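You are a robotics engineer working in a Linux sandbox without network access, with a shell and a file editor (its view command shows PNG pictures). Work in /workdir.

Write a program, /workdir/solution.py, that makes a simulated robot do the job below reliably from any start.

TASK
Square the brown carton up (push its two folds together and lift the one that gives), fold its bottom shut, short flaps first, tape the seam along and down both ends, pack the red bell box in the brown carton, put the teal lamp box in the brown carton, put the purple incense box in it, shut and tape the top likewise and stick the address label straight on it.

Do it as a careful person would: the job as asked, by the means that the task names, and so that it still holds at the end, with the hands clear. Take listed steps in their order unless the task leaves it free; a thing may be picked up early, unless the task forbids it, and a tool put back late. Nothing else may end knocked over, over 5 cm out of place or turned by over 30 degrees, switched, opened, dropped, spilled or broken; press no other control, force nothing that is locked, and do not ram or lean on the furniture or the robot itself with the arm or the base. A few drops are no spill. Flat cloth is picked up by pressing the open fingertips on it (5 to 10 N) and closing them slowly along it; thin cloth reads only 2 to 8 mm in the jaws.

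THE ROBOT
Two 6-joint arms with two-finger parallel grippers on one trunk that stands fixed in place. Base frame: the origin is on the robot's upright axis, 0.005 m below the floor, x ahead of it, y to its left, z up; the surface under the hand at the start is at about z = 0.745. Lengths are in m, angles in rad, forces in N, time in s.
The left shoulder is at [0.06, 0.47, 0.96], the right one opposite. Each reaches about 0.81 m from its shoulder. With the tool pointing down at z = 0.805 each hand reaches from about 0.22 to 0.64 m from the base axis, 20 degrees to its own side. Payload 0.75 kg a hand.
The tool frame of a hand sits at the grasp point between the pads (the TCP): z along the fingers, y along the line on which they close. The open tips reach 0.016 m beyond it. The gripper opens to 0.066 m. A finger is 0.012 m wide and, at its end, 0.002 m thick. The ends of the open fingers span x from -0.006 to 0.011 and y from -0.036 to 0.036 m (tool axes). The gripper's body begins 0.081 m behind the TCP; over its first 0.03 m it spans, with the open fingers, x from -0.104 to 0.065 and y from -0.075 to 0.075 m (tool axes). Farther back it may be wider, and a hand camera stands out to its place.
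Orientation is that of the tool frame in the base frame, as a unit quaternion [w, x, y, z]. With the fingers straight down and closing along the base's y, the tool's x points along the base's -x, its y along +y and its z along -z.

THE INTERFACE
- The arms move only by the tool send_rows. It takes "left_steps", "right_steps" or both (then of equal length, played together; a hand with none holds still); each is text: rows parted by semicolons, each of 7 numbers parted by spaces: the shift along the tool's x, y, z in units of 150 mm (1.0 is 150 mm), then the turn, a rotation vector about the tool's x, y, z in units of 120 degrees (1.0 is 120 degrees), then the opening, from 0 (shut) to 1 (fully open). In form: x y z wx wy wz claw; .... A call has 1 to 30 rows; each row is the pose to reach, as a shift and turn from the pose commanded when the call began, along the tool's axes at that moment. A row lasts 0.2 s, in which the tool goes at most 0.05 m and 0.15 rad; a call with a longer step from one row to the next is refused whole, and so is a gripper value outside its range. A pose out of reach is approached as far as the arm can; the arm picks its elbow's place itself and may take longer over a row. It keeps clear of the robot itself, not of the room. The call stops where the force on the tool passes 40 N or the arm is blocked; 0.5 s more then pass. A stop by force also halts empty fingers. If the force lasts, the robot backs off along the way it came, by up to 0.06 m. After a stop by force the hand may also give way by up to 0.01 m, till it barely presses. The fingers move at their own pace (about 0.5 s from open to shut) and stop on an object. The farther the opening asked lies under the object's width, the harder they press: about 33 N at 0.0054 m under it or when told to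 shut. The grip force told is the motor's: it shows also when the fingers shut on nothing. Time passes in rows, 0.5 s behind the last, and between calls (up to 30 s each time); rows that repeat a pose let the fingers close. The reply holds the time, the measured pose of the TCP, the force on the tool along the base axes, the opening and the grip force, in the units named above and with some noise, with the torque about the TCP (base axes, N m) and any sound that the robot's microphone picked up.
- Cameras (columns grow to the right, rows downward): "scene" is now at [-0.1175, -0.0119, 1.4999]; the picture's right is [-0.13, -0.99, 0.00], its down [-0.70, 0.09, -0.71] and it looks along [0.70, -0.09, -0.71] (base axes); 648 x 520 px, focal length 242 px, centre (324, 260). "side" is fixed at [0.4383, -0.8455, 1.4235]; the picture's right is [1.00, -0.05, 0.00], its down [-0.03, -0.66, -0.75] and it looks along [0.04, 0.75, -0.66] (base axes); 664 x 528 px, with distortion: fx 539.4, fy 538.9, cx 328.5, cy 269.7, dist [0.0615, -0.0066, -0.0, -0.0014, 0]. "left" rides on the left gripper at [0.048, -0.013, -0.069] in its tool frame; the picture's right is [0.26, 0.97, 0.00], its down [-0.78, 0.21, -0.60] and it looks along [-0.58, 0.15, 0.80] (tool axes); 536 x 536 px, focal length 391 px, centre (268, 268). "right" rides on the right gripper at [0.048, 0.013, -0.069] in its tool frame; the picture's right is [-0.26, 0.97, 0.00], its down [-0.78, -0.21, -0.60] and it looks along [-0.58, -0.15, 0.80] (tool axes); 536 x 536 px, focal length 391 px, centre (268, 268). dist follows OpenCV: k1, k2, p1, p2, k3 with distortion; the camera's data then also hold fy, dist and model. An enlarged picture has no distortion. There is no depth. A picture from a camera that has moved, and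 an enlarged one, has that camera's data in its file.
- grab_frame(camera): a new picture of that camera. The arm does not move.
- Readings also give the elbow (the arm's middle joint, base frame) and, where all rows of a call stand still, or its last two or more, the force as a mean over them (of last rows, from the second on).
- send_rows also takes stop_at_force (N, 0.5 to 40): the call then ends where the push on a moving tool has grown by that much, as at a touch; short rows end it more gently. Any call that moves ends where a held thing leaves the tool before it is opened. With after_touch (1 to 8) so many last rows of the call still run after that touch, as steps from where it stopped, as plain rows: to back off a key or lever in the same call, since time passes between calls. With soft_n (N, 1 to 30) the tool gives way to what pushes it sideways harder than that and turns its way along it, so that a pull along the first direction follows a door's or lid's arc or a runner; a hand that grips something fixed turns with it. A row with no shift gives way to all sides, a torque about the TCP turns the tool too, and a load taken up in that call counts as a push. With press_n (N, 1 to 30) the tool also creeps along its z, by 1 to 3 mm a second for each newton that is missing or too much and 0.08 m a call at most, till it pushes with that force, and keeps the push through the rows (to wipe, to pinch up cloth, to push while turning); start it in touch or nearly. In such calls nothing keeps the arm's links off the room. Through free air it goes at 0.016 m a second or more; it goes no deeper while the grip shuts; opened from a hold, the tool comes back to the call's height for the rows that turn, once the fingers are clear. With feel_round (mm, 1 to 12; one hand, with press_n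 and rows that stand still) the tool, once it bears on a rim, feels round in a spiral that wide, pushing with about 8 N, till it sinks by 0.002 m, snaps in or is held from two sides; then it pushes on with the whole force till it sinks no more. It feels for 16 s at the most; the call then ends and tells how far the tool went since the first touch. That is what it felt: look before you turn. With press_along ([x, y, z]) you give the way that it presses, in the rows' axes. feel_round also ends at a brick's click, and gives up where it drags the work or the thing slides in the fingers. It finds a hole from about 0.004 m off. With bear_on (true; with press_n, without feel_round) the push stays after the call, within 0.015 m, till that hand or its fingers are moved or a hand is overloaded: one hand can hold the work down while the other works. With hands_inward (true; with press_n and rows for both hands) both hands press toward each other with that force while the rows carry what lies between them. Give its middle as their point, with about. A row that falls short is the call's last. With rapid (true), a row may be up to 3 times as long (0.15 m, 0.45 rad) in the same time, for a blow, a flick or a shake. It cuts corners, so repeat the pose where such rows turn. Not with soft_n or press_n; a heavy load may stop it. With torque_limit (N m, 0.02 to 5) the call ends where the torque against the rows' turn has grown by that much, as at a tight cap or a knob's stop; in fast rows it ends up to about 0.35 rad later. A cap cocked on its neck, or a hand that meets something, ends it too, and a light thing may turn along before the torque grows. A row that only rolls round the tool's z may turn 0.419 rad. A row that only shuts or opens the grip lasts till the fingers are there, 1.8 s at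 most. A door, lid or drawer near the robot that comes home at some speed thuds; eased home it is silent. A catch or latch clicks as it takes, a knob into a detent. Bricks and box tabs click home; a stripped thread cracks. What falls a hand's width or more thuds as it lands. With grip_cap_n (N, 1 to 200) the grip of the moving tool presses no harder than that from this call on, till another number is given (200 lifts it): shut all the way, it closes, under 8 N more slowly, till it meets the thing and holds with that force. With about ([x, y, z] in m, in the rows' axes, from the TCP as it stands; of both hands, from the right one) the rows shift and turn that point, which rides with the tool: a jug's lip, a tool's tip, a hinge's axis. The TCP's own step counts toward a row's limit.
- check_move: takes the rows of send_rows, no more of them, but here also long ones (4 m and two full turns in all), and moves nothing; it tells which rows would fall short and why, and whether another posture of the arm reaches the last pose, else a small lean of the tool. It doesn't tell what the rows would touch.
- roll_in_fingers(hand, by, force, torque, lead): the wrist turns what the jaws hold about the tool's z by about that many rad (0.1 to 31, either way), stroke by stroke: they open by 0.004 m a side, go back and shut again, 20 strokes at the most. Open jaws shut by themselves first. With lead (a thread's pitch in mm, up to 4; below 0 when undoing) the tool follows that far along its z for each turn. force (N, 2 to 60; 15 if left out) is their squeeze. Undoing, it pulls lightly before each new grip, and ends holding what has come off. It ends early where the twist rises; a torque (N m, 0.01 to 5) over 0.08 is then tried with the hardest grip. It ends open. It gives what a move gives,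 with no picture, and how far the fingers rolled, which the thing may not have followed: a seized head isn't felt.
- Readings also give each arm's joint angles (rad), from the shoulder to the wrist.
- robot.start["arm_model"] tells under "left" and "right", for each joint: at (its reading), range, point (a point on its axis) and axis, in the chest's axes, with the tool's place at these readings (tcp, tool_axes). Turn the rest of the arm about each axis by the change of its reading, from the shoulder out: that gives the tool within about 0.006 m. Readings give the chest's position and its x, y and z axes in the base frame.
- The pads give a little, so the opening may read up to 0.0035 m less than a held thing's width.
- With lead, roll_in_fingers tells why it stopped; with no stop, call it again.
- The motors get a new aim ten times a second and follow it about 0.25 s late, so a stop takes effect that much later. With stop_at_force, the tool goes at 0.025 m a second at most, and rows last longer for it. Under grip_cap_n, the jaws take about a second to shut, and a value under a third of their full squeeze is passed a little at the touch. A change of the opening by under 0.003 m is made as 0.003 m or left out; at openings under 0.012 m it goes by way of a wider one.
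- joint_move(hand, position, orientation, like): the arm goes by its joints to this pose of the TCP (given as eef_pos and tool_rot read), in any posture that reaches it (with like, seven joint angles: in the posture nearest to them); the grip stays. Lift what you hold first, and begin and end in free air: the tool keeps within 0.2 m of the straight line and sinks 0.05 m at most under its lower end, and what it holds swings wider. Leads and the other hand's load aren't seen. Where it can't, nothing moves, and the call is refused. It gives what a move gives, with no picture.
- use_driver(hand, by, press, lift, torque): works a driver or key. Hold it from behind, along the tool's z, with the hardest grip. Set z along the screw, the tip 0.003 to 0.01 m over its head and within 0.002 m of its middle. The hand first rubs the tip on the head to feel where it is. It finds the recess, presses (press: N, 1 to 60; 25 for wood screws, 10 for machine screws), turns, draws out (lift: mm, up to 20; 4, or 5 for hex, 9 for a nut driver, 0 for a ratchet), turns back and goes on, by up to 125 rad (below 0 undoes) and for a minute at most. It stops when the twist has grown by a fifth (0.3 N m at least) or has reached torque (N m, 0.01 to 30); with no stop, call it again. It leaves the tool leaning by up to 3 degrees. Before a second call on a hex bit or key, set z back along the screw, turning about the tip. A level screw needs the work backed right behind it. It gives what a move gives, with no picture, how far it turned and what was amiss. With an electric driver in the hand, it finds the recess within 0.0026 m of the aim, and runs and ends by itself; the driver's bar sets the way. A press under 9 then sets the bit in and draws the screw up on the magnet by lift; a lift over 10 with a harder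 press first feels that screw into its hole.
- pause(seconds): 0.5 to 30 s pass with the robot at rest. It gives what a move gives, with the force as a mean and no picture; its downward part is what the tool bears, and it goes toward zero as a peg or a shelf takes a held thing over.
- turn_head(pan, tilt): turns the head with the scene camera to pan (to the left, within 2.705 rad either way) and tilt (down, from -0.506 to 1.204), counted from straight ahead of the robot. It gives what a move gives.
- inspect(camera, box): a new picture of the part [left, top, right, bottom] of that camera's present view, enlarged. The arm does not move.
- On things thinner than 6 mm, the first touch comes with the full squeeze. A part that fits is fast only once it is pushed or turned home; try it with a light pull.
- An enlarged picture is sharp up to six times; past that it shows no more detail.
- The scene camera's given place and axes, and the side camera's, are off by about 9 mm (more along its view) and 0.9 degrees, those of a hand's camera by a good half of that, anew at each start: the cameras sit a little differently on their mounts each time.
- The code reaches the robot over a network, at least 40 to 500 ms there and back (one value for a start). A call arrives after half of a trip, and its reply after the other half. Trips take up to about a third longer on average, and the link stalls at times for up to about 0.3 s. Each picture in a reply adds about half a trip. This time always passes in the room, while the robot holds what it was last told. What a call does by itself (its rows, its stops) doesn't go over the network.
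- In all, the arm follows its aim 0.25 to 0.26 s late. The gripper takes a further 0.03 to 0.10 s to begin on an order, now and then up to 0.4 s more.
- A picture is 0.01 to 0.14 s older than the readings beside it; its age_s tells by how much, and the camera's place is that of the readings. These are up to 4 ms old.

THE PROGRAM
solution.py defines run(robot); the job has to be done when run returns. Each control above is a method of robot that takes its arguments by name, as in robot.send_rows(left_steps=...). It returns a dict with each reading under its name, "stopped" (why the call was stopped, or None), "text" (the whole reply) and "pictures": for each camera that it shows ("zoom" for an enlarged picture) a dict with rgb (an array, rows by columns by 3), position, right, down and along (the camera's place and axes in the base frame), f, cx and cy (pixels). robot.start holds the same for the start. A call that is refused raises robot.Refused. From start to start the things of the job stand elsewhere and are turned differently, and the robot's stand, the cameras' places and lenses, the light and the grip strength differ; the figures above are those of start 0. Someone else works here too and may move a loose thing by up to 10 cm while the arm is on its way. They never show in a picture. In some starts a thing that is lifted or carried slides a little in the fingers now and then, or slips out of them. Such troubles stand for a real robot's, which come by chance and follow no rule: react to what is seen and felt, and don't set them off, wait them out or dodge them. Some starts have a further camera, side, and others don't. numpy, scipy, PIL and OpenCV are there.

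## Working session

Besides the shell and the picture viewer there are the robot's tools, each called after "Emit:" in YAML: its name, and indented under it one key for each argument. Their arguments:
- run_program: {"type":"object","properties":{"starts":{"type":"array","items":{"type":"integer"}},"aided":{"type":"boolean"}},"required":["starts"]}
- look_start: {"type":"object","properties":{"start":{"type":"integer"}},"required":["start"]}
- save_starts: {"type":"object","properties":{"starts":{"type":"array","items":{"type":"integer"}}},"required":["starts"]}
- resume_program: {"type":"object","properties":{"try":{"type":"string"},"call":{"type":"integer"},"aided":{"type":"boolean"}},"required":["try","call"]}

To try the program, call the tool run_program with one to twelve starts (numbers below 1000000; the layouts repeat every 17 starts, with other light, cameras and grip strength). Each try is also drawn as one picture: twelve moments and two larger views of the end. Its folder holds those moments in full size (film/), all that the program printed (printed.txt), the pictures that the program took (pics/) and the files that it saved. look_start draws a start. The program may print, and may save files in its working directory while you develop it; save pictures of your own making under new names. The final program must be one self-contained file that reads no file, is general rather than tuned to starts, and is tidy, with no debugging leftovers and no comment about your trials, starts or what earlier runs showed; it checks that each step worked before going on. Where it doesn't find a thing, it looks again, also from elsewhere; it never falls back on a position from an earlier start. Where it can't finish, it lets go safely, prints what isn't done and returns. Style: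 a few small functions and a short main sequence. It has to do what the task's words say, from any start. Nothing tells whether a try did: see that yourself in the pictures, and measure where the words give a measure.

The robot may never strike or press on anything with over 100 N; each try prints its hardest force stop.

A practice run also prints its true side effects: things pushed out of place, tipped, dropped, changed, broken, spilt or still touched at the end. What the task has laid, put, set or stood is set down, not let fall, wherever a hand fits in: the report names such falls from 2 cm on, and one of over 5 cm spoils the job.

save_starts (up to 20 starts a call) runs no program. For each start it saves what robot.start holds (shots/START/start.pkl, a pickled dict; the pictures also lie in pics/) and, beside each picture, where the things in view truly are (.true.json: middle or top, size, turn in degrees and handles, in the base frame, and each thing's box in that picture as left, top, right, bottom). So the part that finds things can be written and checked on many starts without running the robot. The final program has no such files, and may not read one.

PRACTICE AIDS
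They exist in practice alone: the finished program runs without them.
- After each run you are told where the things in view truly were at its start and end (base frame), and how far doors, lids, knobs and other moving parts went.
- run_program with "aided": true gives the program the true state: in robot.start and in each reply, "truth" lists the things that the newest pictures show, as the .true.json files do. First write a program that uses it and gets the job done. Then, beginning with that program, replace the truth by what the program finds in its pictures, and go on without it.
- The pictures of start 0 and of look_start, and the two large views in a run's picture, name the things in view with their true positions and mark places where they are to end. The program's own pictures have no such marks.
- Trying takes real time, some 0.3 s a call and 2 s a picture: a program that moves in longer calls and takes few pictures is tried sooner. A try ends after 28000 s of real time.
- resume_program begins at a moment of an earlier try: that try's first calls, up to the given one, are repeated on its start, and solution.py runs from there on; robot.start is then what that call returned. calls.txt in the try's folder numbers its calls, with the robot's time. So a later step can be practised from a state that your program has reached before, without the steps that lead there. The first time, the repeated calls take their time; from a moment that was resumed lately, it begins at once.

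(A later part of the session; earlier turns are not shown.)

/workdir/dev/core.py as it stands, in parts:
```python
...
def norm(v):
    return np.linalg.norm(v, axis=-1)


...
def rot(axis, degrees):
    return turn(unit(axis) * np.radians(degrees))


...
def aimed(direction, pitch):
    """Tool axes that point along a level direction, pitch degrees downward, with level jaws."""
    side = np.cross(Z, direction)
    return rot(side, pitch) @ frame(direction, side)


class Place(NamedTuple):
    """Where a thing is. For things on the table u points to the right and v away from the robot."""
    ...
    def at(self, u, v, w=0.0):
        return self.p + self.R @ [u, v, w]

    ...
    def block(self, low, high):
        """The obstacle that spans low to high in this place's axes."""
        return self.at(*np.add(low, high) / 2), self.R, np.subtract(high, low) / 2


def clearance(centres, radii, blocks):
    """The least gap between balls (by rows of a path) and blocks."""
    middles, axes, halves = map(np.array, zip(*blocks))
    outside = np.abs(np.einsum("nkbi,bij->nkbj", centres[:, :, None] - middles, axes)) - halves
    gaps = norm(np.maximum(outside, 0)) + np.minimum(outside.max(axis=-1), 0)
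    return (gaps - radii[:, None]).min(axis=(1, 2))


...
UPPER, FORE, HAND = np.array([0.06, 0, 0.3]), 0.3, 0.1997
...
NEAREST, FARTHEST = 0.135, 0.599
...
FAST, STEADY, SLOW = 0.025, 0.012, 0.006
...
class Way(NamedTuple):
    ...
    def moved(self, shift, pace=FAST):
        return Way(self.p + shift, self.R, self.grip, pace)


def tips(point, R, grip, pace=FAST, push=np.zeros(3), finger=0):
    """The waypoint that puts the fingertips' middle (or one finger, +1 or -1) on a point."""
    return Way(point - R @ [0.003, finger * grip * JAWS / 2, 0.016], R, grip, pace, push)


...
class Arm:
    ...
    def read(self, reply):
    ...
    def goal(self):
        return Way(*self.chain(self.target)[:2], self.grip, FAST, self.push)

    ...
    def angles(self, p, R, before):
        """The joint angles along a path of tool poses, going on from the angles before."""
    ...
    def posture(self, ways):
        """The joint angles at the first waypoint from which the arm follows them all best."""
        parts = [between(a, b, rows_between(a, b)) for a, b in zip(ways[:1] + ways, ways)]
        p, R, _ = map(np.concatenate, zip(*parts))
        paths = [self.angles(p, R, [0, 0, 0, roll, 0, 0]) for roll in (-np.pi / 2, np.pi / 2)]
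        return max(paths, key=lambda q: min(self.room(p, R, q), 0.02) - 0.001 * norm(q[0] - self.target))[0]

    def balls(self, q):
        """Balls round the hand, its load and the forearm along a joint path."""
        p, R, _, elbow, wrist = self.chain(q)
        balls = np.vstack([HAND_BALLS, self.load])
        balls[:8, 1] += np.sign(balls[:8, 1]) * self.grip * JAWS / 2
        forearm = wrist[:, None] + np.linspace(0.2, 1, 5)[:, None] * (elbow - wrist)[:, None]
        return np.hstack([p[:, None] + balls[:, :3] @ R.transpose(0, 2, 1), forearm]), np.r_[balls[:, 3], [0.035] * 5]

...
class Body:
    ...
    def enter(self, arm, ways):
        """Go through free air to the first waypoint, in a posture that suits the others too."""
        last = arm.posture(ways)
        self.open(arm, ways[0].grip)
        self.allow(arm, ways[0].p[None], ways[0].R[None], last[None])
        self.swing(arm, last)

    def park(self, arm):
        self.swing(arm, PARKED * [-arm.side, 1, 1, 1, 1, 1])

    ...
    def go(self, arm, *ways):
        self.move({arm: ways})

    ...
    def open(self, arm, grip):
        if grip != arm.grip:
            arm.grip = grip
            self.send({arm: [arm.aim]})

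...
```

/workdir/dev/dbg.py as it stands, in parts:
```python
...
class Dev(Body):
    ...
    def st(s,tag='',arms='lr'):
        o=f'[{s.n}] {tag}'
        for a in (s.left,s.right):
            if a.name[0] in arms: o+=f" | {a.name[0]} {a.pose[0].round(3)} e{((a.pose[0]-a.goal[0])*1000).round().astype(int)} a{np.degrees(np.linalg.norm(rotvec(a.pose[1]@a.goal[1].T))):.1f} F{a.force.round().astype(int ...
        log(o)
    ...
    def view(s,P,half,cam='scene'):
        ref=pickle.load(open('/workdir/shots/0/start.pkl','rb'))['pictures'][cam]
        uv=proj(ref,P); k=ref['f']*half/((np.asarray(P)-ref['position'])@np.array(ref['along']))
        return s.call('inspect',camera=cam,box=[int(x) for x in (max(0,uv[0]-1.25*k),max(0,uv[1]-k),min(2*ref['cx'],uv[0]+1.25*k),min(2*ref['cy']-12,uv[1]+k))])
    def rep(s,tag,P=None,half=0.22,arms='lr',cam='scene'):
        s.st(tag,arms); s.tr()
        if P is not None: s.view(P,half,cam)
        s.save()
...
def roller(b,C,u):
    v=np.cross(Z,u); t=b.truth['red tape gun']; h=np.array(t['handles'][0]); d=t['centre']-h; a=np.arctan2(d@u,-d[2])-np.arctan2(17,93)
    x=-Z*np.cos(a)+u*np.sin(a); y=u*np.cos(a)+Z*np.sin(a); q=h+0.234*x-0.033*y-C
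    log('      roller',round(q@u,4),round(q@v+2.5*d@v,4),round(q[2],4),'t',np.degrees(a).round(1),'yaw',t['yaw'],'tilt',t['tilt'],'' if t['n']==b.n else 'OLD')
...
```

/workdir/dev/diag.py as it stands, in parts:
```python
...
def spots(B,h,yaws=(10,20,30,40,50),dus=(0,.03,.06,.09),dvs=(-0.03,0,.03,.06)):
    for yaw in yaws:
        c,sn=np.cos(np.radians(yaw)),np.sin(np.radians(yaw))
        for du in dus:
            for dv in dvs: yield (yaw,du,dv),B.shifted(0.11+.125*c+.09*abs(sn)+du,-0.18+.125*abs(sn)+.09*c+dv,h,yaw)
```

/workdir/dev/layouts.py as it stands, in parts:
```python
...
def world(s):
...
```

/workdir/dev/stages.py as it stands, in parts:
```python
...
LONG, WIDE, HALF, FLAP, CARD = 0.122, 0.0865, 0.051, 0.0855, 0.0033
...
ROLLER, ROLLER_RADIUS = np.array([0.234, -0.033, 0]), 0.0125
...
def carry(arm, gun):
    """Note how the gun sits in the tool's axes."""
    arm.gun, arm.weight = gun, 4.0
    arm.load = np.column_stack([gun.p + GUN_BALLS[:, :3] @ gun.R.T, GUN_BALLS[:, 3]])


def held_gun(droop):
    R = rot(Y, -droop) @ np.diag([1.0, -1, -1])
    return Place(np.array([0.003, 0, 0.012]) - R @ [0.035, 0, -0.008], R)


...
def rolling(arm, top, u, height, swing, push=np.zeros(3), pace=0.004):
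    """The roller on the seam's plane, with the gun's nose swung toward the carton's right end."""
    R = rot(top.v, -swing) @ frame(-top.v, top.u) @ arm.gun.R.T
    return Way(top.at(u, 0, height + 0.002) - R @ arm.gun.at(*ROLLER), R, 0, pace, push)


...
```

```bash
cd /workdir; cat dev/stages.py; cat dev/dbg.py; cat solution.py; cat runs/058_start0/solution.py
```

```text
from core import *

# ---------------------------------------------------------------- flaps

# The carton: half its length and width between the walls, half a wall's height, a flap, the card.
LONG, WIDE, HALF, FLAP, CARD = 0.122, 0.0865, 0.051, 0.0855, 0.0033


def fold_short(body, top, bender):
    """Push both short flaps down against each other. top is the middle of the opening."""
    ways = {}
    for arm in (body.left, body.right):
        inward = arm.side * top.u
        ways[arm] = [tips(top.at(-arm.side * LONG, 0, -0.004) + rot(arm.side * top.v, angle) @ (radius * Z - gap * inward),
                          aimed(inward, pitch), 1, SLOW)
                     for angle, radius, gap, pitch in [(0, 0.075, 0.03, 40), (0, 0.068, 0.004, 40), (20, 0.068, 0.004, 45),
                                                       (45, 0.066, 0.004, 50), (70, 0.062, 0.004, 55), (98, 0.052, 0.004, 60)]]
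        body.enter(arm, ways[arm])
    body.move(ways)
    body.wait(5)
    holder = body.other(bender)
    body.go(holder, holding_short(top, holder))
    body.go(bender, bender.goal.moved(0.05 * Z - 0.02 * bender.side * top.u, STEADY))


def holding_short(top, arm):
    return tips(top.at(-arm.side * 0.078, -arm.side * 0.04, -0.01), aimed(arm.side * top.u, 48), 0, SLOW)


def overbend(body, top, arm):
    """Squeeze a short flap against its wall, so that it springs back no farther than level."""
    astride = tips(top.at(-arm.side * 0.1125, 0.035, -0.039), rot(top.u, 20) @ frame(-Z, -top.u), 0.8, SLOW)
    body.go(arm, astride.moved(0.1 * Z), astride)
    body.open(arm, 0.36)
    body.wait(10)
    body.go(arm, astride.moved(0.09 * Z, SLOW), astride.moved(0.13 * Z - 0.08 * arm.side * top.u))


def on_long_flap(top, arm, far, pitch, angle, grip, out=0.095):
    """The hand at its own end of the far (1) or near (-1) long flap, which is folded by angle."""
    fold = rot(far * top.u, angle)
    point = top.at(-arm.side * out, far * WIDE) + fold @ (0.062 * Z)
    return tips(point, fold @ aimed(arm.side * top.u, pitch), grip, SLOW)


def fold_long(body, top, arm, pitch, angle):
    """Pinch the near (left hand) or far (right hand) long flap by its end and fold it."""
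    at = partial(on_long_flap, top, arm, -arm.side, pitch)
    ways = [at(0, 0.5, 0.15), at(0, 0.5)] + [at(part, 0) for part in np.linspace(0, angle, 5)[1:]]
    body.enter(arm, ways)
    body.go(arm, *ways)
    return at


def fold_near(body, top, pitch, angle):
    at = fold_long(body, top, body.left, pitch, angle)
    body.wait(8)
    body.go(body.left, at(0.8 * angle, 0), at(0.58 * angle, 0), at(0.58 * angle, 0.5, 0.15))


def slide(body, top, goal):
    """Slide the standing carton over the table by its upright near flap."""
    arm = body.right
    ways = [on_long_flap(place, arm, -1, 28, 0, grip, out)
            for place, grip, out in [(top, 0.5, 0.15), (top, 0.5, 0.07), (goal, 0, 0.07), (goal, 0.5, 0.14)]]
    body.enter(arm, ways)
    body.go(arm, *ways)


def hold_shut(body, top, on_far_flap):
    """The open left hand takes both long flaps over from the right hand and presses them shut."""
    R = aimed(top.u, 24)
    ways = [tips(top.at(-0.065, -0.018, 0.09), R, 1), tips(top.at(-0.065, -0.016, 0.045), R, 1, SLOW),
            tips(top.at(-0.065, 0, 0.022), R, 1, SLOW), tips(top.at(-0.065, 0, 0.006), R, 1, SLOW, -10 * Z)]
    body.enter(body.left, ways)
    body.go(body.left, *ways[:3])
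    body.go(body.right, on_far_flap(73, 0), on_far_flap(73, 0.25, 0.16))
    body.go(body.left, ways[3])


# ---------------------------------------------------------------- tape

# In the gun's axes (from the middle of its handle: toward the roller, toward the roll, up as it lies).
ROLLER, ROLLER_RADIUS = np.array([0.234, -0.033, 0]), 0.0125
GUN_BALLS = np.array([[-0.045, 0, 0, 0.02], [0.02, 0, 0, 0.02], [0.113, 0.0225, 0, 0.058], [0.2, -0.02, 0, 0.035]])


def carry(arm, gun):
    """Note how the gun sits in the tool's axes."""
    arm.gun, arm.weight = gun, 4.0
    arm.load = np.column_stack([gun.p + GUN_BALLS[:, :3] @ gun.R.T, GUN_BALLS[:, 3]])


def held_gun(droop):
    R = rot(Y, -droop) @ np.diag([1.0, -1, -1])
    return Place(np.array([0.003, 0, 0.012]) - R @ [0.035, 0, -0.008], R)


def on_handle(gun, grip):
    return tips(gun.at(0.035, 0, -0.012), aimed(-gun.u, 90), grip, SLOW)


def take_gun(body, gun):
    arm, grasp = body.right, on_handle(gun, 0.8)
    body.enter(arm, [grasp.moved(0.08 * Z), grasp])
    body.go(arm, grasp)
    body.open(arm, 0)
    carry(arm, held_gun(25))
    body.go(arm, arm.goal.moved(0.06 * Z, SLOW), arm.goal.moved(0.2 * Z, STEADY))


def plumb_gun(body, top):
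    """Let the gun swing in a light grip till it hangs nose down."""
    arm = body.right
    body.enter(arm, [tips(np.r_[top.at(0.25, 0)[:2], 1.15], aimed(top.v, -10), 0)])
    body.send({arm: [arm.aim] * 10}, grip_cap_n=8)
    body.send({arm: [arm.aim] * 5}, grip_cap_n=200)
    carry(arm, held_gun(-10))


def rolling(arm, top, u, height, swing, push=np.zeros(3), pace=0.004):
    """The roller on the seam's plane, with the gun's nose swung toward the carton's right end."""
    R = rot(top.v, -swing) @ frame(-top.v, top.u) @ arm.gun.R.T
    return Way(top.at(u, 0, height + 0.002) - R @ arm.gun.at(*ROLLER), R, 0, pace, push)


def tape(body, top):
    """Lay one strip up the right end, along the seam and down the left end, while the left hand holds the flaps."""
    left, right = body.left, body.right
    wall = LONG + CARD / 2 + ROLLER_RADIUS - 0.002

    def roll(*arguments, **pace):
        return rolling(right, top, *arguments, **pace)

    body.go(right, roll(0.22, 0.04, -20, pace=FAST), roll(wall + 0.03, -0.045, -65, pace=STEADY), roll(wall, -0.045, -65),
            roll(wall, -0.045, -65, -8 * top.u), roll(wall, -0.004, -65, -8 * top.u), roll(wall + 0.005, 0.02, -60),
            roll(0.118, 0.022, -8, pace=STEADY), roll(0.118, ROLLER_RADIUS, -8, -9 * Z), roll(0, ROLLER_RADIUS, -8, -9 * Z))
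    body.go(left, left.goal.moved(0.04 * Z - 0.03 * top.u))
    body.park(left)
    body.go(right, roll(-0.118, ROLLER_RADIUS, -8, -9 * Z), roll(-0.122, 0.022, 0), roll(-wall, 0.022, 35, pace=STEADY),
            roll(-wall - 0.008, 0.002, 64, pace=STEADY))
    press = tips(top.at(-0.06, 0.02, 0.004), aimed(rot(Z, -15) @ top.u, 55), 1, SLOW, -13 * Z)
    body.enter(left, [press.moved(0.04 * Z), press])
    body.go(left, press)
    body.go(right, roll(-wall, -0.003, 64, 8 * top.u), roll(-wall, -0.045, 64, 8 * top.u), roll(-wall - 0.012, -0.04, 64))
    body.go(left, press.moved(0.04 * Z))
    body.park(left)
    body.go(right, roll(-wall - 0.04, 0.02, 30, pace=STEADY), roll(-wall - 0.04, 0.09, 0, pace=STEADY))


def return_gun(body, gun):
    arm, grasp = body.right, on_handle(gun, 0)
    carry(arm, held_gun(25))
    body.enter(arm, [grasp.moved(0.2 * Z), grasp])
    body.go(arm, grasp.moved(0.08 * Z, STEADY), grasp)
    arm.weight, arm.load = 0.0, np.zeros((0, 4))
    body.go(arm, on_handle(gun, 0.8).moved(0.1 * Z, STEADY))
"""Practice-only wrapper: logs, truth, saved pictures, resumable state."""
import pickle, json, os, copy
import numpy as np
from core import *
import core
np.set_printoptions(precision=4, suppress=True, linewidth=200)
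def log(*a):
    with open('log.txt','a') as f: print(*a,file=f)
OFF0={'left':np.radians([-.06,-.11,-.33,-.38,.57,-4.43]),'right':np.radians([-1.44,-.25,-.01,3.52,1.35,-.77])}
def proj(pic,P):
    d=np.asarray(P,float)-np.array(pic['position']); z=d@np.array(pic['along'])
    return np.stack([pic['cx']+pic['f']*(d@np.array(pic['right']))/z,pic['cy']+pic['f']*(d@np.array(pic['down']))/z],-1)
class Dev(Body):
    def __init__(s,robot,state=None):
        s.n=0; s.truth={}; s.states={}
        Body.__init__(s,robot) if 'left_width' in robot.start else Body.__init__(s,type('R',(),dict(start=pickle.load(open('/workdir/shots/0/start.pkl','rb')))))
        s.robot=robot
        if state:
            s.states={k:v for k,v in pickle.load(open(f'/workdir/runs/{state[0]}/states.pkl','rb')).items() if k<=state[1]}
            s.__dict__.update(copy.deepcopy(s.states[state[1]]))
            for a in (s.left,s.right):
                a.__dict__.setdefault('unsure',False)
                if 'target' not in a.__dict__:
                    g=a.__dict__.pop('goal'); a.target=a.angles(g[0][None],g[1][None],a.q)[0]; a.aim=Place(*a.aim); a.load=np.zeros((0,4)); a.push=a.push+np.zeros(3)
        else:
            s.keep(robot.start)
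            for a in (s.left,s.right): a.offsets=OFF0[a.name]; a.halt()
        if 'table' not in s.blocks:
            B=Place(np.array([0.394,0.133,0.745]),rot(Z,-82)); s.B=B
            s.blocks.update(table=B.block((-.3,-.18,-.5),(1,.6,0)),board=B.block((-.1,-.16,0),(.1,.16,.012)),feeder=B.block((-.06,-.129,0),(.06,-.011,.087)),
              items=B.block((-.076,.018,0),(.076,.15,.087)),gun=B.block((.62,-.2,0),(.76,.13,.07)),sheet=B.block((.1,.36,0),(.65,.5,.35)))
    def keep(s,r):
        for t in r.get('truth') or []: s.truth[t['name']]=dict(t,n=s.n)
    def save(s):
        s.states[s.n]=copy.deepcopy({k:v for k,v in s.__dict__.items() if k not in('robot','states','heard')}); pickle.dump(s.states,open('states.pkl','wb'))
    def call(s,control,**k):
        s.n+=1
        r=Body.call(s,control,**k); s.keep(r); s.heard=s.heard[-20000:]; s.save()
        extra=[l for l in r['text'].split('\n') if not l.startswith(('left_','right_','chest','head pan','time_s','left joints allow','right joints allow','taken','stops so far','stopped in')) and 'of its own' not in l]
        if extra or r['stopped']: log(f'[{s.n}] {control}:',r['stopped'],extra)
        for cam,p in (r.get('pictures') or {}).items():
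            os.makedirs('p',exist_ok=True); name=f"p/{s.n:03d}_{k.get('camera',cam)}"
            cv2.imwrite(name+'.png',p['rgb'][...,::-1]); json.dump({a:(v.tolist() if hasattr(v,'tolist') else v) for a,v in p.items() if a!='rgb'},open(name+'.json','w'))
        return r
    def allow(s,arm,p,R,q):
        try: Body.allow(s,arm,p,R,q)
        except Failed:
            if s.robot or getattr(s,'why',0): log('CANNOT',s.n,s.explain(arm,p,R,q))
            raise
        if s.robot and min(clearance(*arm.balls(q),s.blocks.values()).min(),arm.room(p,R,q))<0.003: log('   tight',s.n,s.explain(arm,p,R,q))
    def explain(s,arm,p,R,q):
        r=norm(p-HAND*R[...,2]-arm.shoulder); c={n:int(1000*clearance(*arm.balls(q),[b]).min()) for n,b in s.blocks.items()}
        return f'{arm.name} end {p[-1].round(3)} reach {r.min():.3f}-{r.max():.3f} q {q.min(0).round(2)} {q.max(0).round(2)} jerk {np.abs(np.diff(q,axis=0,prepend=q[:1])).max():.2f} { {n:v for n,v in c.items() if v<10} }'
    def st(s,tag='',arms='lr'):
        o=f'[{s.n}] {tag}'
        for a in (s.left,s.right):
            if a.name[0] in arms: o+=f" | {a.name[0]} {a.pose[0].round(3)} e{((a.pose[0]-a.goal[0])*1000).round().astype(int)} a{np.degrees(np.linalg.norm(rotvec(a.pose[1]@a.goal[1].T))):.1f} F{a.force.round().astype(int)} w{a.width*1000:.1f} r{norm(a.chain(a.q)[4]-a.shoulder):.2f}"
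        log(o)
    def tr(s,tag=''):
        o=f'     {tag} '
        for n,t in sorted(s.truth.items()):
            if t['n']<s.n: continue
            if n=='brown carton': o+=f"carton {t['centre']} yaw{t['yaw']} tilt{t['tilt']} "
            elif 'now' in t and (abs(t['now'])>=1) and 'back wall' not in n: o+=''.join(w[0] for w in n.split()[2:])+f"={t['now']:.0f} "
        log(o)
    def view(s,P,half,cam='scene'):
        ref=pickle.load(open('/workdir/shots/0/start.pkl','rb'))['pictures'][cam]
        uv=proj(ref,P); k=ref['f']*half/((np.asarray(P)-ref['position'])@np.array(ref['along']))
        return s.call('inspect',camera=cam,box=[int(x) for x in (max(0,uv[0]-1.25*k),max(0,uv[1]-k),min(2*ref['cx'],uv[0]+1.25*k),min(2*ref['cy']-12,uv[1]+k))])
    def rep(s,tag,P=None,half=0.22,arms='lr',cam='scene'):
        s.st(tag,arms); s.tr()
        if P is not None: s.view(P,half,cam)
        s.save()
    def box(s):
        T=s.truth; t=T['brown carton']; u=rot(Z,t['yaw'])@X; v=np.cross(Z,u)
        if (np.array(T['brown carton back wall']['centre'])-t['centre'])@v<0: v=-v
        return np.array(t['centre'])+0.0867*v+0.0505*Z,u,np.cross(Z,u)
    def gun(s,tag=''):
        t=s.truth.get('red tape gun')
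        if not t: return
        p,R=s.right.pose; h=np.array(t['handles'][0]); c=np.array(t['centre'])
        log(f"     {tag} gun{'' if t['n']==s.n else ' OLD'} h{h} c-h{((c-h)*1000).round()} yaw{t['yaw']} tilt{t['tilt']} foot{t['foot_top_z'][0]} | tool: h{(R.T@(h-p)*1000).round()} c-h{(R.T@(c-h)*1000).round()}")
def gunpose(b):
    """gun origin and axes in the right tool frame, from the truth"""
    t=b.truth['red tape gun']; p,R=b.right.pose; h=R.T@(np.array(t['handles'][0])-p); d=R.T@(np.array(t['centre'])-t['handles'][0])
    sy=np.sign(d[1]); d[1]=0; x=unit(d); y=sy*Y
    return h,np.column_stack([x,y,np.cross(x,y)])
ROLLER=np.array([0.234,-0.033,0])
def gunway(G,point,u,t,push=0,pace=0.005):
    """roller centre on point, gun y about u, nose swung t degrees toward +u"""
    x=-Z*np.cos(np.radians(t))+u*np.sin(np.radians(t)); y=u*np.cos(np.radians(t))+Z*np.sin(np.radians(t))
    R=np.column_stack([x,y,np.cross(x,y)])@G[1].T
    return Way(point-R@(G[0]+G[1]@ROLLER),R,0,pace,push+np.zeros(3))
def roller(b,C,u):
    v=np.cross(Z,u); t=b.truth['red tape gun']; h=np.array(t['handles'][0]); d=t['centre']-h; a=np.arctan2(d@u,-d[2])-np.arctan2(17,93)
    x=-Z*np.cos(a)+u*np.sin(a); y=u*np.cos(a)+Z*np.sin(a); q=h+0.234*x-0.033*y-C
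    log('      roller',round(q@u,4),round(q@v+2.5*d@v,4),round(q[2],4),'t',np.degrees(a).round(1),'yaw',t['yaw'],'tilt',t['tilt'],'' if t['n']==b.n else 'OLD')
def truetop(b,z,guess):
    if not hasattr(b.robot,'send_rows'): return Place(np.r_[guess.p[:2],z],guess.R)
    T=b.truth; c=(np.array(T['brown carton']['centre'])+T['brown carton back wall']['centre'])/2; c[2]=z
    if min(T['brown carton']['n'],T['brown carton back wall']['n'])<b.n: log('OLD truth')
    log('   box',c.round(4),T['brown carton']['yaw'],'off',((c-guess.p)@guess.R*1000).round()[:2],np.degrees(rotvec(guess.R.T@rot(Z,T['brown carton']['yaw'])))[2].round(1))
    return Place(c,rot(Z,T['brown carton']['yaw']))
import sys; sys.path.insert(0,'/workdir/dev')
from dbg import *
from stages import *
def run(robot):
    b=Dev(robot,('058_start0',352)); l,r=b.left,b.right; T=0.745; B=b.B; V=np.array([0.33,-0.03,0.85])
    top=Place(np.array([0.383,-0.172,0.849]),rot(Z,-64)); wall=LONG+CARD/2+ROLLER_RADIUS-0.002
    roll=partial(rolling,r,top); z=-0.006
    for t,f in ((64,8),(64,13),(64,18),(67,8),(67,13),(70,8),(70,13),(73,8),(76,8),(76,8),(76,8)):
        b.heard=''; b.go(r,roll(-wall-0.004,z,t),roll(-wall,z,t,f*top.u),roll(-wall,z-0.008,t,f*top.u,0.003)); b.st(f'{t} {f} {z:.3f}','r'); roller(b,top.p,top.u)
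        if 'rip' in b.heard.replace('grip',''): z-=0.018
        if z<-0.05: break
    b.view(V,0.15); b.view(V,0.15,'side'); b.call('grab_frame',camera='right')
    b.go(r,roll(-wall-0.012,-0.04,t)); b.go(l,l.goal.moved(0.04*Z)); b.park(l)
    b.go(r,roll(-wall - 0.04, 0.02, 30, pace=STEADY), roll(-wall - 0.04, 0.09, 0, pace=STEADY))
    return_gun(b,Place(np.array([0.364,-0.585,0.786]),rot(Z,8))); b.gun(); b.park(r); b.rep('end',top.p)
import sys; sys.path.insert(0,'/workdir/dev')
from dbg import *
from stages import *
from diag import spots
def run(robot):
    b=Dev(robot,('056_start0',277)); l,r=b.left,b.right; T=0.745; B=b.B; V=np.array([0.38,-0.12,0.85])
    top=truetop(b,T+0.104,Place(np.array([0.365,-0.127,T]),rot(Z,-82)))
    b.work=[top.block((-.125,-.09,-.1),(.125,.09,.086))]
    fold_short(b,top,l); b.rep('short',V); overbend(b,top,l); b.rep('bent',V)
    b.go(r,r.goal.moved(0.06*Z+0.03*top.u,STEADY),r.goal.moved(0.09*Z+0.09*top.u)); top=truetop(b,top.p[2],top)
    goal=next(spots(B,.104,(20,),(.05,),(-.01,)))[1]
    slide(b,top,goal); b.rep('slid',V); top=truetop(b,top.p[2],goal)
    b.work=[top.block((-.125,-.09,-.1),(.125,.09,.086))]
    h=holding_short(top,r); w=[h.moved(0.09*Z-0.01*top.u),h]; b.enter(r,w); b.go(r,h); b.rep('hold')
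    fold_near(b,top,23,70); b.rep('near',V)
    b.go(r,r.goal.moved(0.03*Z+0.02*top.u,STEADY),r.goal.moved(0.06*Z+0.09*top.u)); top=truetop(b,top.p[2],top)
    at=fold_long(b,top,r,38,80); b.rep('far',V); top=truetop(b,top.p[2],top)
    hold_shut(b,top,at); b.rep('shut',V)
    gun=Place(np.array(b.truth['red tape gun']['handles'][0]),rot(Z,9)); b.blocks.pop('gun')
    b.work=[top.block((-.125,-.09,-.1),(.125,.09,.003))]
    take_gun(b,gun); b.gun(); plumb_gun(b,top); b.gun(); log(r.gun); top=truetop(b,top.p[2],top); b.rep('plumb')
    tape(b,top); b.rep('taped',V); b.view(V,0.2,'side'); b.gun()
```

```bash
cd /workdir
cat runs/050_start0/solution.py; cat runs/048_start0/solution.py | head -40; cat dev/diag.py dev/layouts.py dev/dry.py; cat /tmp/map2.py; cat show.sh
```

```text
import sys; sys.path.insert(0,'/workdir/dev')
from dbg import *
def run(robot):
    b=Dev(robot,('048_start0',184)); l,r=b.left,b.right
    C=np.array([0.3935,-0.1555,0.934]); u=rot(Z,-45)@X; v=np.cross(Z,u)
    x=unit([93,0,-16]); G=(np.array([-.029,-.003,.010]),np.column_stack([x,-Y,np.cross(x,-Y)])); V=C
    E=C+0.1233*u; F=C-0.1233*u; rr=0.0125
    W=lambda p,t,push=0:gunway(G,p,u,t,push)
    def rep(tag,cam='scene'):
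        b.rep(tag); roller(b,C,u); b.view(V,0.2,cam)
    def step(w):
        b.go(r,w,step=0.005); roller(b,C,u)
    step(W(F-0.018*u+0.002*Z,78))
    for z in np.arange(-0.002,-0.051,-0.006): step(W(F-(rr-0.002)*u+z*Z,78,7*u))
    rep('down')
    b.go(r,W(F-0.04*u-0.06*Z,45),W(F-0.1*u-0.04*Z,20),W(F-0.1*u+0.05*Z,0),W(E+0.1*u+0.06*Z,0),step=0.015); rep('cut')
    b.save()
import sys; sys.path.insert(0,'/workdir/dev')
from dbg import *
def run(robot):
    b=Dev(robot,('046_start0',136)); l,r=b.left,b.right
    C=np.array([0.3935,-0.1555,0.934]); u=rot(Z,-45)@X; v=np.cross(Z,u)
    w=tips(C+0.25*u+0.25*Z,aimed(v,-10),0)
    q0=r.angles(*r.goal,r.q); q1=r.angles(*w[:2],np.zeros(6))
    b.go(r,*[r.chain(q)[:2] for q in np.linspace(q0,q1,28)[1:]],step=0.04,swing=0.14); log(r.q,q1)
    b.rep('up'); b.gun()
    V=C+0.2*u+0.1*Z
    b.call('send_rows',right_steps='0 0 0 0 0 0 0;'*9+'0 0 0 0 0 0 0',grip_cap_n=8); b.rep('loose'); b.gun()
    b.call('send_rows',right_steps='0 0 0 0 0 0 0;'*4+'0 0 0 0 0 0 0',grip_cap_n=200); b.rep('tight'); b.gun()
    b.call('grab_frame',camera='right')
    G=gunpose(b); V=C
    if not hasattr(robot,'send_rows'): x=rot(Y,10)@X; G=(-0.025*x,np.column_stack([x,-Y,np.cross(x,-Y)]))
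    E=C+0.1233*u; F=C-0.1233*u; rr=0.0125
    W=lambda p,t,push=0:gunway(G,p,u,t,push)
    def rep(tag,cam='side'):
        b.rep(tag); roller(b,C,u); b.view(V,0.2,cam)
    def step(w):
        b.go(r,w,step=0.005); roller(b,C,u)
    b.go(r,W(E+0.08*u+0.03*Z,0),W(E+0.04*u-0.055*Z,-58),step=0.015)
    for z in np.arange(-0.055,0.021,0.008): step(W(E+rr*u+z*Z,-58,-5*u))
    b.go(r,W(E+0.005*u+0.022*Z,-10),W(E-0.005*u+0.02*Z,-10),step=0.01)
    for x in np.arange(0.118,0.0,-0.009): step(W(C+rr*Z+x*u,-8,-9*Z))
    rep('half')
    R=aimed(rot(Z,-85)@X,30); H=C-0.06*u+0.068*v
    b.go(l,raised(l.goal,0.04),tips(H+0.04*Z,R,1)); b.open(l,0); b.go(l,tips(H+0.004*Z,R,0,-12*Z),step=0.008); rep('side hold')
    for x in np.arange(-0.01,-0.121,-0.011): step(W(C+rr*Z+x*u,-8,-9*Z))
    rep('end')
    b.go(r,W(F+0.018*Z,0),W(F+0.018*Z-0.01*u,30),W(F+0.008*Z-0.02*u,58),step=0.01); rep('turned')
    for z in np.arange(-0.0,-0.061,-0.01): step(W(F-rr*u+z*Z,58,5*u))
    rep('down')
    b.go(r,W(F-0.04*u-0.06*Z,45),W(F-0.1*u-0.04*Z,20),W(F-0.1*u+0.05*Z,0),step=0.01); rep('cut')
    b.view(V,0.2); b.save()
import sys,time,traceback,collections; sys.path.insert(0,'/workdir/dev')
from dbg import *
from layouts import *
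REC={}
def allow(s,arm,p,R,q):
    f=[x for x in traceback.extract_stack(limit=8) if 'stages' in x.filename][-1]; tag=f'{f.name}:{f.lineno}{arm.name[0]}'
    r=norm(p-HAND*R[...,2]-arm.shoulder); m=q-arm.offsets; j=np.minimum(m-LOWEST,HIGHEST-m).min(0)
    d={'far':FARTHEST-r.max(),'near':r.min()-NEAREST,f'q{j.argmin()}':0.1*j.min()-0.003,'jerk':0.1*(0.9-np.abs(np.diff(q,axis=0,prepend=q[:1])).max())}
    bl=arm.balls(q)
    for n,b in s.blocks.items(): d[n]=clearance(*bl,[b]).min()
    o=s.other(arm); c,rr=o.balls(o.target[None])
    if f.name=='tape': d['arm']=(norm(bl[0][:,:,None]-c[0])-bl[1][:,None]-rr).min()+0.02
    for k,v in d.items():
        if v<0.03: REC[tag+' '+k]=min(REC.get(tag+' '+k,1),v)
def diag(b,job,cands,top=4):
    Dev.allow=allow; out=[]
    for tag,c in cands:
        REC.clear(); b.rehearse(job,c); r=sorted((round(1000*v),k) for k,v in REC.items()) or [(30,'')]; out.append((r[0][0],tag,r))
    out.sort(reverse=True); print('  ',job.__name__,'feasible',sum(o[0]>0 for o in out))
    for o in out[:top]: print('     ',o[1],'; '.join(f'{k} {v}' for v,k in o[2][:4] if v<max(8,o[0]+1)))
def spots(B,h,yaws=(10,20,30,40,50),dus=(0,.03,.06,.09),dvs=(-0.03,0,.03,.06)):
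    for yaw in yaws:
        c,sn=np.cos(np.radians(yaw)),np.sin(np.radians(yaw))
        for du in dus:
            for dv in dvs: yield (yaw,du,dv),B.shifted(0.11+.125*c+.09*abs(sn)+du,-0.18+.125*abs(sn)+.09*c+dv,h,yaw)
import glob,json,numpy as np
def truth(s):
    T={}
    for f in glob.glob(f'/workdir/shots/{s}/pics/*.true.json'):
        d=json.load(open(f)); d=d if isinstance(d,list) else d.get('things',d)
        for t in d: T[t['name']]=t
    return T
import pickle
from core import *
def world(s):
    T=truth(s); o=T.get('red bell box') or T['teal lamp box']; R=rot(Z,o['yaw'])
    c=np.array(o['centre'])-R@[-0.05 if 'red' in o['name'] else 0.05,0.044,o['size'][2]/2+0.012]; B=Place(c,R)
    cu=(T['brown carton']['centre']-c)@B.u
    from dbg import Dev
    b=Dev(type('R',(),dict(start=pickle.load(open(f'/workdir/shots/{s}/start.pkl','rb')))))
    b.B=B; b.T=T; g=cu+0.42
    b.blocks.update(table=B.block((-.3,-.18,-.5),(1,.6,0)),board=B.block((-.1,-.16,0),(.1,.16,.012)),feeder=B.block((-.06,-.155,0),(.06,-.011,.087)),
              items=B.block((-.076,.018,0),(.076,.15,.087)),gun=B.block((g-.07,-.2,0),(g+.07,.13,.07)),sheet=B.block((.1,.36,0),(.65,.5,.35)))
    return b
"""Kinematic dry run of solution.py: python3 dev/dry.py [start]"""
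import sys,os,shutil,runpy,time; sys.path.insert(0,'/workdir/dev')
import dbg
from dbg import *
os.makedirs('/tmp/dry',exist_ok=True); os.chdir('/tmp/dry'); open('log.txt','w').close()
T=[0]
def call(s,control,**k):
    s.n+=1; T[0]+=0.9+0.2*max([v.count(';')+1 for n,v in k.items() if n.endswith('_steps')]+[0])+k.get('seconds',0)
    for a in (s.left,s.right): a.q=a.target-a.offsets; a.told=Place(*a.chain(a.q)[:2])
    return dict(stopped=None,text='')
Dev.call,Dev.save=call,lambda s:0
class R: start=pickle.load(open(f'/workdir/shots/{sys.argv[1] if sys.argv[1:] else 0}/start.pkl','rb'))
t=time.time()
try: runpy.run_path('/workdir/solution.py')['run'](R); print('dry ok',round(T[0]),'s sim',round(time.time()-t,1),'s cpu')
finally: os.system('grep -E "tight|CANNOT" log.txt')
import sys; sys.path.insert(0,'/workdir/dev')
from diag import *
from stages import *
def taping(b,top,at):
    hold_shut(b,top,at); b.blocks.pop('gun'); plumb_gun(b,top); tape(b,top)
def bottom(b,top):
    at=fold_long(b,top,b.right,30,80); fold_short(b,top,b.right); overbend(b,top,b.right); fold_near(b,top,18,78); at=fold_long(b,top,b.right,30,80); taping(b,top,at)
def topjob(b,top):
    b.blocks.pop('items'); fold_near(b,top,23,70); at=fold_long(b,top,b.right,38,80); taping(b,top,at)
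for s in map(int,sys.argv[1:]):
    b=world(s); print(s)
    for job,h in ((bottom,.187),(topjob,.104)): diag(b,job,spots(b.B,h,(10,15,20,25,30),(0,.02,.04),(-.03,0,.03)),2)
#!/bin/bash
cd /workdir; d=$(ls -d runs/* | tail -1); cat $d/log.txt | cut -c1-400; rm -f pics/m.png; ls $d/p >/dev/null 2>&1 && python3 mont.py ${1:-3} ${2:-520} $d/p/*.png
```

```bash
cd /workdir; python3 - <<'E'
import re
s=open('dev/stages.py').read()
s=s.replace("GUN_BALLS = np.array([[-0.045, 0, 0, 0.02], [0.02, 0, 0, 0.02], [0.113, 0.0225, 0, 0.058], [0.2, -0.02, 0, 0.035]])",
"""GUN_BALLS = np.array([[-0.045, 0, 0, 0.02], [0.02, 0, 0, 0.02], [0.17, -0.02, 0, 0.029], [0.215, -0.022, 0, 0.029]]
                     + [[0.113 + 0.035 * np.cos(a), 0.0225 + 0.035 * np.sin(a), 0, 0.029] for a in np.arange(8) * np.pi / 4])""")
open('dev/stages.py','w').write(s)
E
cat > /tmp/hold.py <<'E'
import sys,itertools; sys.path.insert(0,'/workdir/dev')
from diag import *
from stages import *
W=[]
for s in range(17):
    b=world(s); carry(b.right,held_gun(-10)); b.left.grip=b.right.grip=0
    for h in (.187,.104):
        top=next(spots(b.B,h,(20,),(.02,),(0,)))[1]
        ws=[rolling(b.right,top,-0.135,z,76) for z in (0.005,-0.045)]
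        q=b.right.angles(np.array([w.p for w in ws]),np.array([w.R for w in ws]),b.right.posture(ws))
        W.append((s,h,b,top,b.right.balls(q)))
out=[]
for u,v,yaw,pitch,roll in itertools.product((-.1,-.08,-.06),(.05,.068),(-10,-20,-30,-40),(25,35,45),(-30,0,30)):
    res=[]
    for s,h,b,top,(c,r) in W:
        d=rot(Z,yaw)@top.u; R=aimed(d,pitch)@rot(Z,roll); w=tips(top.at(u,v,.004),R,0); l=b.left
        q=l.angles(w.p[None],R[None],np.zeros(6)); cl,rl=l.balls(q)
        arm=(norm(c[:,:,None]-cl[0])-r[:,None]-rl).min(); far=FARTHEST-norm(w.p-HAND*R[:,2]-l.shoulder)
        blk=clearance(cl,rl,b.blocks.values()).min(); box=clearance(cl[:,4:],rl[4:],[top.block((-.124,-.088,-.1),(.124,.088,.002))]).min()
        res.append((arm,far,blk,box+.01))
    m=np.min(res,0); out.append((m.min(),(u,v,yaw,pitch,roll),(1000*m).round()))
out.sort(key=lambda o:-o[0])
for o in out[:25]: print(o[1:])
E
python3 /tmp/hold.py
```

```text
((-0.06, 0.068, -10, 45, -30), array([ 6., 12., 52., 29.]))
((-0.06, 0.068, -10, 35, -30), array([ 5., 32., 34., 18.]))
((-0.08, 0.068, -20, 45, 30), array([ 5.,  7., 42., 31.]))
((-0.1, 0.068, -20, 35, 30), array([ 4., 35., 21., 39.]))
((-0.08, 0.068, -10, 45, -30), array([ 3., 26., 43., 30.]))
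((-0.08, 0.068, -20, 45, -30), array([ 2.,  4., 42., 30.]))
((-0.08, 0.068, -20, 45, 0), array([ 1.,  5., 42., 34.]))
((-0.06, 0.068, -10, 45, 0), array([ 1., 13., 50., 33.]))
((-0.1, 0.05, -30, 45, 30), array([-0.,  9., 40., 40.]))
((-0.1, 0.068, -20, 45, 30), array([-1., 20., 39., 42.]))
((-0.1, 0.068, -20, 45, -30), array([-1., 17., 39., 39.]))
((-0.06, 0.05, -20, 45, -30), array([-1.,  2., 53., 29.]))
((-0.06, 0.068, -10, 45, 30), array([-1., 14., 49., 29.]))
((-0.06, 0.05, -20, 35, -30), array([-1., 18., 37., 18.]))
((-0.1, 0.068, -20, 35, -30), array([-3., 32., 21., 35.]))
((-0.08, 0.068, -20, 35, 30), array([-3., 22., 23., 23.]))
((-0.1, 0.068, -20, 25, 30), array([-4., 46.,  2., 35.]))
((-0.08, 0.068, -20, 35, 0), array([-4., 20., 23., 27.]))
((-0.06, 0.05, -10, 45, -30), array([-4., 21., 55., 29.]))
((-0.1, 0.068, -20, 25, 0), array([-4., 44.,  2., 33.]))
((-0.06, 0.05, -20, 45, 30), array([-4.,  5., 53., 29.]))
((-0.1, 0.05, -30, 35, 30), array([-5., 19., 21., 33.]))
((-0.06, 0.068, -10, 25, -30), array([-5., 47., 15.,  7.]))
((-0.1, 0.068, -20, 35, 0), array([-5., 33., 21., 36.]))
((-0.08, 0.068, -20, 35, -30), array([-5., 19., 23., 22.]))
```

```bash
cd /workdir; python3 - <<'E'
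exec(open('/tmp/hold.py').read().split('out=[]')[0])
for u,v,yaw,pitch,roll in [(-.08,.068,-15,38,-20),(-.08,.068,-25,30,0),(-.06,.068,-40,30,0)]:
  print(u,v,yaw,pitch,roll)
  for s,h,b,top,(c,r) in W[::3]:
        d=rot(Z,yaw)@top.u; R=aimed(d,pitch)@rot(Z,roll); w=tips(top.at(u,v,.004),R,0); l=b.left
        q=l.angles(w.p[None],R[None],np.zeros(6)); cl,rl=l.balls(q)
        g=(norm(c[:,:,None]-cl[0])-r[:,None]-rl); i=np.unravel_index(g.argmin(),g.shape)
        print('  ',s,h,top.p.round(2),round(1000*g.min()),[int(x) for x in i],len(r),len(rl),round(1000*(FARTHEST-norm(w.p-HAND*R[:,2]-l.shoulder))))
E
```

```text
-0.08 0.068 -15 38 -20
   0 0.187 [ 0.38 -0.15  0.93] 3 [0, 24, 11] 37 25 119
   1 0.104 [ 0.4  -0.09  0.85] 3 [0, 24, 11] 37 25 114
   3 0.187 [ 0.41 -0.09  0.94] 3 [0, 24, 11] 37 25 95
   4 0.104 [ 0.41 -0.12  0.84] 3 [0, 24, 11] 37 25 116
   6 0.187 [ 0.42 -0.14  0.92] 3 [0, 24, 11] 37 25 48
   7 0.104 [ 0.42 -0.1   0.85] 3 [0, 24, 11] 37 25 144
   9 0.187 [ 0.44 -0.11  0.93] -5 [0, 24, 11] 37 25 28
   10 0.104 [ 0.4  -0.15  0.85] 3 [0, 24, 11] 37 25 100
   12 0.187 [ 0.37 -0.19  0.92] 3 [0, 24, 11] 37 25 48
   13 0.104 [ 0.37 -0.19  0.83] 3 [0, 24, 11] 37 25 87
   15 0.187 [ 0.44 -0.18  0.92] 3 [0, 24, 11] 37 25 43
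   16 0.104 [ 0.34 -0.2   0.84] 3 [0, 24, 11] 37 25 80
-0.08 0.068 -25 30 0
   0 0.187 [ 0.38 -0.15  0.93] 10 [0, 22, 11] 37 25 121
   1 0.104 [ 0.4  -0.09  0.85] 10 [0, 22, 11] 37 25 98
   3 0.187 [ 0.41 -0.09  0.94] 10 [0, 22, 11] 37 25 84
   4 0.104 [ 0.41 -0.12  0.84] 10 [0, 22, 11] 37 25 106
   6 0.187 [ 0.42 -0.14  0.92] 8 [0, 20, 22] 37 25 35
   7 0.104 [ 0.42 -0.1   0.85] 10 [0, 22, 11] 37 25 138
   9 0.187 [ 0.44 -0.11  0.93] -18 [0, 20, 22] 37 25 11
   10 0.104 [ 0.4  -0.15  0.85] 10 [0, 22, 11] 37 25 92
   12 0.187 [ 0.37 -0.19  0.92] 10 [0, 22, 11] 37 25 37
   13 0.104 [ 0.37 -0.19  0.83] 10 [0, 22, 11] 37 25 80
   15 0.187 [ 0.44 -0.18  0.92] 10 [0, 22, 11] 37 25 37
   16 0.104 [ 0.34 -0.2   0.84] 10 [0, 22, 11] 37 25 71
-0.06 0.068 -40 30 0
   0 0.187 [ 0.38 -0.15  0.93] 41 [0, 22, 11] 37 25 65
   1 0.104 [ 0.4  -0.09  0.85] 41 [0, 22, 11] 37 25 37
   3 0.187 [ 0.41 -0.09  0.94] 5 [0, 20, 23] 37 25 23
   4 0.104 [ 0.41 -0.12  0.84] 41 [0, 22, 11] 37 25 46
   6 0.187 [ 0.42 -0.14  0.92] -23 [0, 20, 23] 37 25 -26
   7 0.104 [ 0.42 -0.1   0.85] 41 [0, 22, 11] 37 25 79
   9 0.187 [ 0.44 -0.11  0.93] -25 [1, 20, 23] 37 25 -49
   10 0.104 [ 0.4  -0.15  0.85] 41 [0, 22, 11] 37 25 33
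   12 0.187 [ 0.37 -0.19  0.92] -11 [0, 20, 23] 37 25 -23
   13 0.104 [ 0.37 -0.19  0.83] 41 [0, 22, 11] 37 25 22
   15 0.187 [ 0.44 -0.18  0.92] 19 [0, 20, 23] 37 25 -22
   16 0.104 [ 0.34 -0.2   0.84] 41 [0, 22, 11] 37 25 12
```

```bash
cd /workdir; cat > solution.py <<'E'
import sys; sys.path.insert(0,'/workdir/dev')
from dbg import *
from stages import *
def run(robot):
    b=Dev(robot,('058_start0',349)); l,r=b.left,b.right; T=0.745; B=b.B; V=np.array([0.33,-0.03,0.85])
    carry(r,r.gun)
    top=Place(np.array([0.383,-0.172,0.849]),rot(Z,-64)); wall=LONG+CARD/2+ROLLER_RADIUS-0.002
    press = tips(top.at(-0.08, 0.068, 0.004), aimed(rot(Z, -22) @ top.u, 40), 0, SLOW, -13 * Z)
    b.enter(l, [press.moved(0.04 * Z+0.02*top.v), press]); b.go(l, press); b.rep('press')
    roll=partial(rolling,r,top); z=-0.006
    for t,f in ((60,8),(62,8),(64,8),(66,8),(68,8),(70,8),(73,8),(76,8),(76,8),(76,8)):
        b.heard=''; b.go(r,roll(-wall-0.004,z,t),roll(-wall,z,t,f*top.u),roll(-wall,z-0.008,t,f*top.u,0.003)); b.st(f'{t} {f} {z:.3f}','r'); roller(b,top.p,top.u)
        if 'rip' in b.heard.replace('grip',''):
            b.go(r,roll(-wall,-0.047,t,f*top.u)); b.rep('down'); roller(b,top.p,top.u); break
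    b.view(V,0.15); b.view(V,0.15,'side')
    b.go(r,roll(-wall-0.012,-0.04,t)); b.go(l,l.goal.moved(0.04*Z+0.02*top.v)); b.park(l)
    b.go(r,roll(-wall - 0.04, 0.02, 30, pace=STEADY), roll(-wall - 0.04, 0.09, 0, pace=STEADY)); b.rep('end',V,0.15)
E
python3 dev/dry.py
```

```text
   tight 360 right end [0.239 0.114 0.917] reach 0.468-0.473 q [ 1.53  0.79  1.55  1.04 -1.16 -2.  ] [ 1.54  0.81  1.57  1.05 -1.15 -1.95] jerk 0.03 {'platform': 2}
   tight 361 right end [0.239 0.114 0.917] reach 0.470-0.473 q [ 1.53  0.79  1.55  1.04 -1.16 -2.  ] [ 1.54  0.81  1.57  1.05 -1.15 -1.97] jerk 0.02 {'platform': 2}
   tight 362 right end [0.239 0.114 0.917] reach 0.470-0.473 q [ 1.53  0.79  1.55  1.04 -1.16 -2.  ] [ 1.54  0.81  1.57  1.05 -1.15 -1.97] jerk 0.02 {'platform': 2}
   tight 365 right end [0.234 0.125 0.891] reach 0.472-0.484 q [ 1.54  0.82  1.49  1.04 -1.18 -1.97] [ 1.55  0.9   1.55  1.04 -1.16 -1.97] jerk 0.01 {'platform': -23, 'feeder': 0}
   tight 369 right end [ 0.317 -0.047  1.141] reach 0.376-0.479 q [ 1.34  0.08  1.52  1.01 -1.2  -1.92] [ 1.54  0.86  2.    1.03 -1.09 -0.86] jerk 0.05 {'platform': -13, 'feeder': 6}
dry ok 53 s sim 0.2 s cpu
```

Emit:
resume_program:
  try: "058_start0"
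  call: 349
  aided: true

```text
start 0: the program ran to its end; ended at 988 s after 22 calls; force stops 0; side effects: order gun is still touched; picture: runs/060_start0/film.png
truly, at the start (base frame, m): brown carton middle [0.411, -0.132, 0.747], turned -82.0 degrees; red bell box middle [0.431, 0.189, 0.794], turned -82.0 degrees; brown carton inside top [0.367, -0.138, 0.833], turned -82.0 degrees; teal lamp box middle [0.445, 0.09, 0.787], turned -82.0 degrees; purple incense box middle [0.522, 0.151, 0.775], turned -82.0 degrees; address label middle [0.3, 0.12, 0.832], turned -82.0 degrees; label feeder middle [0.325, 0.124, 0.794], turned -82.0 degrees; order board middle [0.394, 0.133, 0.751], turned -82.0 degrees; brown carton back bottom flap middle [0.342, -0.313, 0.756], turned to 0.0 degrees (shut 90.0, open 0.0); brown carton front bottom flap middle [0.318, -0.145, 0.747], turned to 0.0 degrees (shut 90.0, open 0.0); brown carton back wall middle [0.435, -0.3, 0.756], turned to 178.0 degrees (shut 90.0, open 0.0); brown carton left bottom flap middle [0.317, -0.11, 0.753], turned to 0.0 degrees (shut 90.0, open 0.0); brown carton left wall middle [0.406, -0.097, 0.753], turned to 2.0 degrees (shut 90.0, open 0.0); brown carton right bottom flap middle [0.351, -0.348, 0.75], turned to -0.0 degrees (shut 90.0, open 0.0); brown carton right wall middle [0.44, -0.335, 0.75], turned to 2.0 degrees (shut 90.0, open 0.0); brown carton left top flap middle [0.495, -0.085, 0.753], turned to 0.0 degrees (shut 90.0, open 0.0)
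truly, at the end (base frame, m): brown carton middle [0.46, -0.132, 0.797], turned -64.0 degrees; red bell box middle [0.437, 0.152, 0.794], turned -82.0 degrees; purple incense box middle [0.38, -0.218, 0.77], turned -63.0 degrees; address label middle [0.3, 0.12, 0.832], turned -82.0 degrees; red tape gun middle [0.322, -0.062, 1.09], turned -179.0 degrees; brown carton left top flap middle [0.35, -0.101, 0.843], turned to 91.3 degrees (shut 90.0, open 0.0); brown carton front top flap middle [0.421, -0.151, 0.848], turned to 90.3 degrees (shut 90.0, open 0.0); brown carton back top flap middle [0.345, -0.194, 0.848], turned to 90.2 degrees (shut 90.0, open 0.0); brown carton left wall middle [0.33, -0.063, 0.797], turned to 87.8 degrees (shut 90.0, open 0.0); brown carton right top flap middle [0.416, -0.244, 0.844], turned to 90.0 degrees (shut 90.0, open 0.0); brown carton back wall middle [0.307, -0.213, 0.797], turned to 92.2 degrees (shut 90.0, open 0.0); label feeder middle [0.325, 0.124, 0.794], turned -82.0 degrees; brown carton left bottom flap middle [0.35, -0.101, 0.75], turned to 89.7 degrees (shut 90.0, open 0.0); brown carton front bottom flap middle [0.421, -0.151, 0.747], turned to 90.0 degrees (shut 90.0, open 0.0); brown carton back bottom flap middle [0.345, -0.194, 0.747], turned to 90.0 degrees (shut 90.0, open 0.0); brown carton right wall middle [0.436, -0.282, 0.797], turned to 87.8 degrees (shut 90.0, open 0.0)
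truly, parts that move: brown carton back bottom flap turns from 90 (shut) to 0 (open) degrees: 0 at the start, 0 to 90.1 on the way, 90 at the end; brown carton front bottom flap turns from 90 (shut) to 0 (open) degrees: 0 at the start, 0 to 90 on the way, 90 at the end; brown carton back wall turns from 90 (shut) to 0 (open) degrees: 178 at the start, 92.2 to 178 on the way, 92.2 at the end; brown carton left bottom flap turns from 90 (shut) to 0 (open) degrees: 0 at the start, 0 to 89.8 on the way, 89.7 at the end; brown carton left wall turns from 90 (shut) to 0 (open) degrees: 2 at the start, 2 to 87.8 on the way, 87.8 at the end; brown carton right bottom flap turns from 90 (shut) to 0 (open) degrees: -0 at the start, -0 to 89.8 on the way, 89.7 at the end; brown carton right wall turns from 90 (shut) to 0 (open) degrees: 2 at the start, 2 to 87.8 on the way, 87.8 at the end; brown carton left top flap turns from 90 (shut) to 0 (open) degrees: 0 at the start, 0 to 150.5 on the way, 91.3 at the end
```

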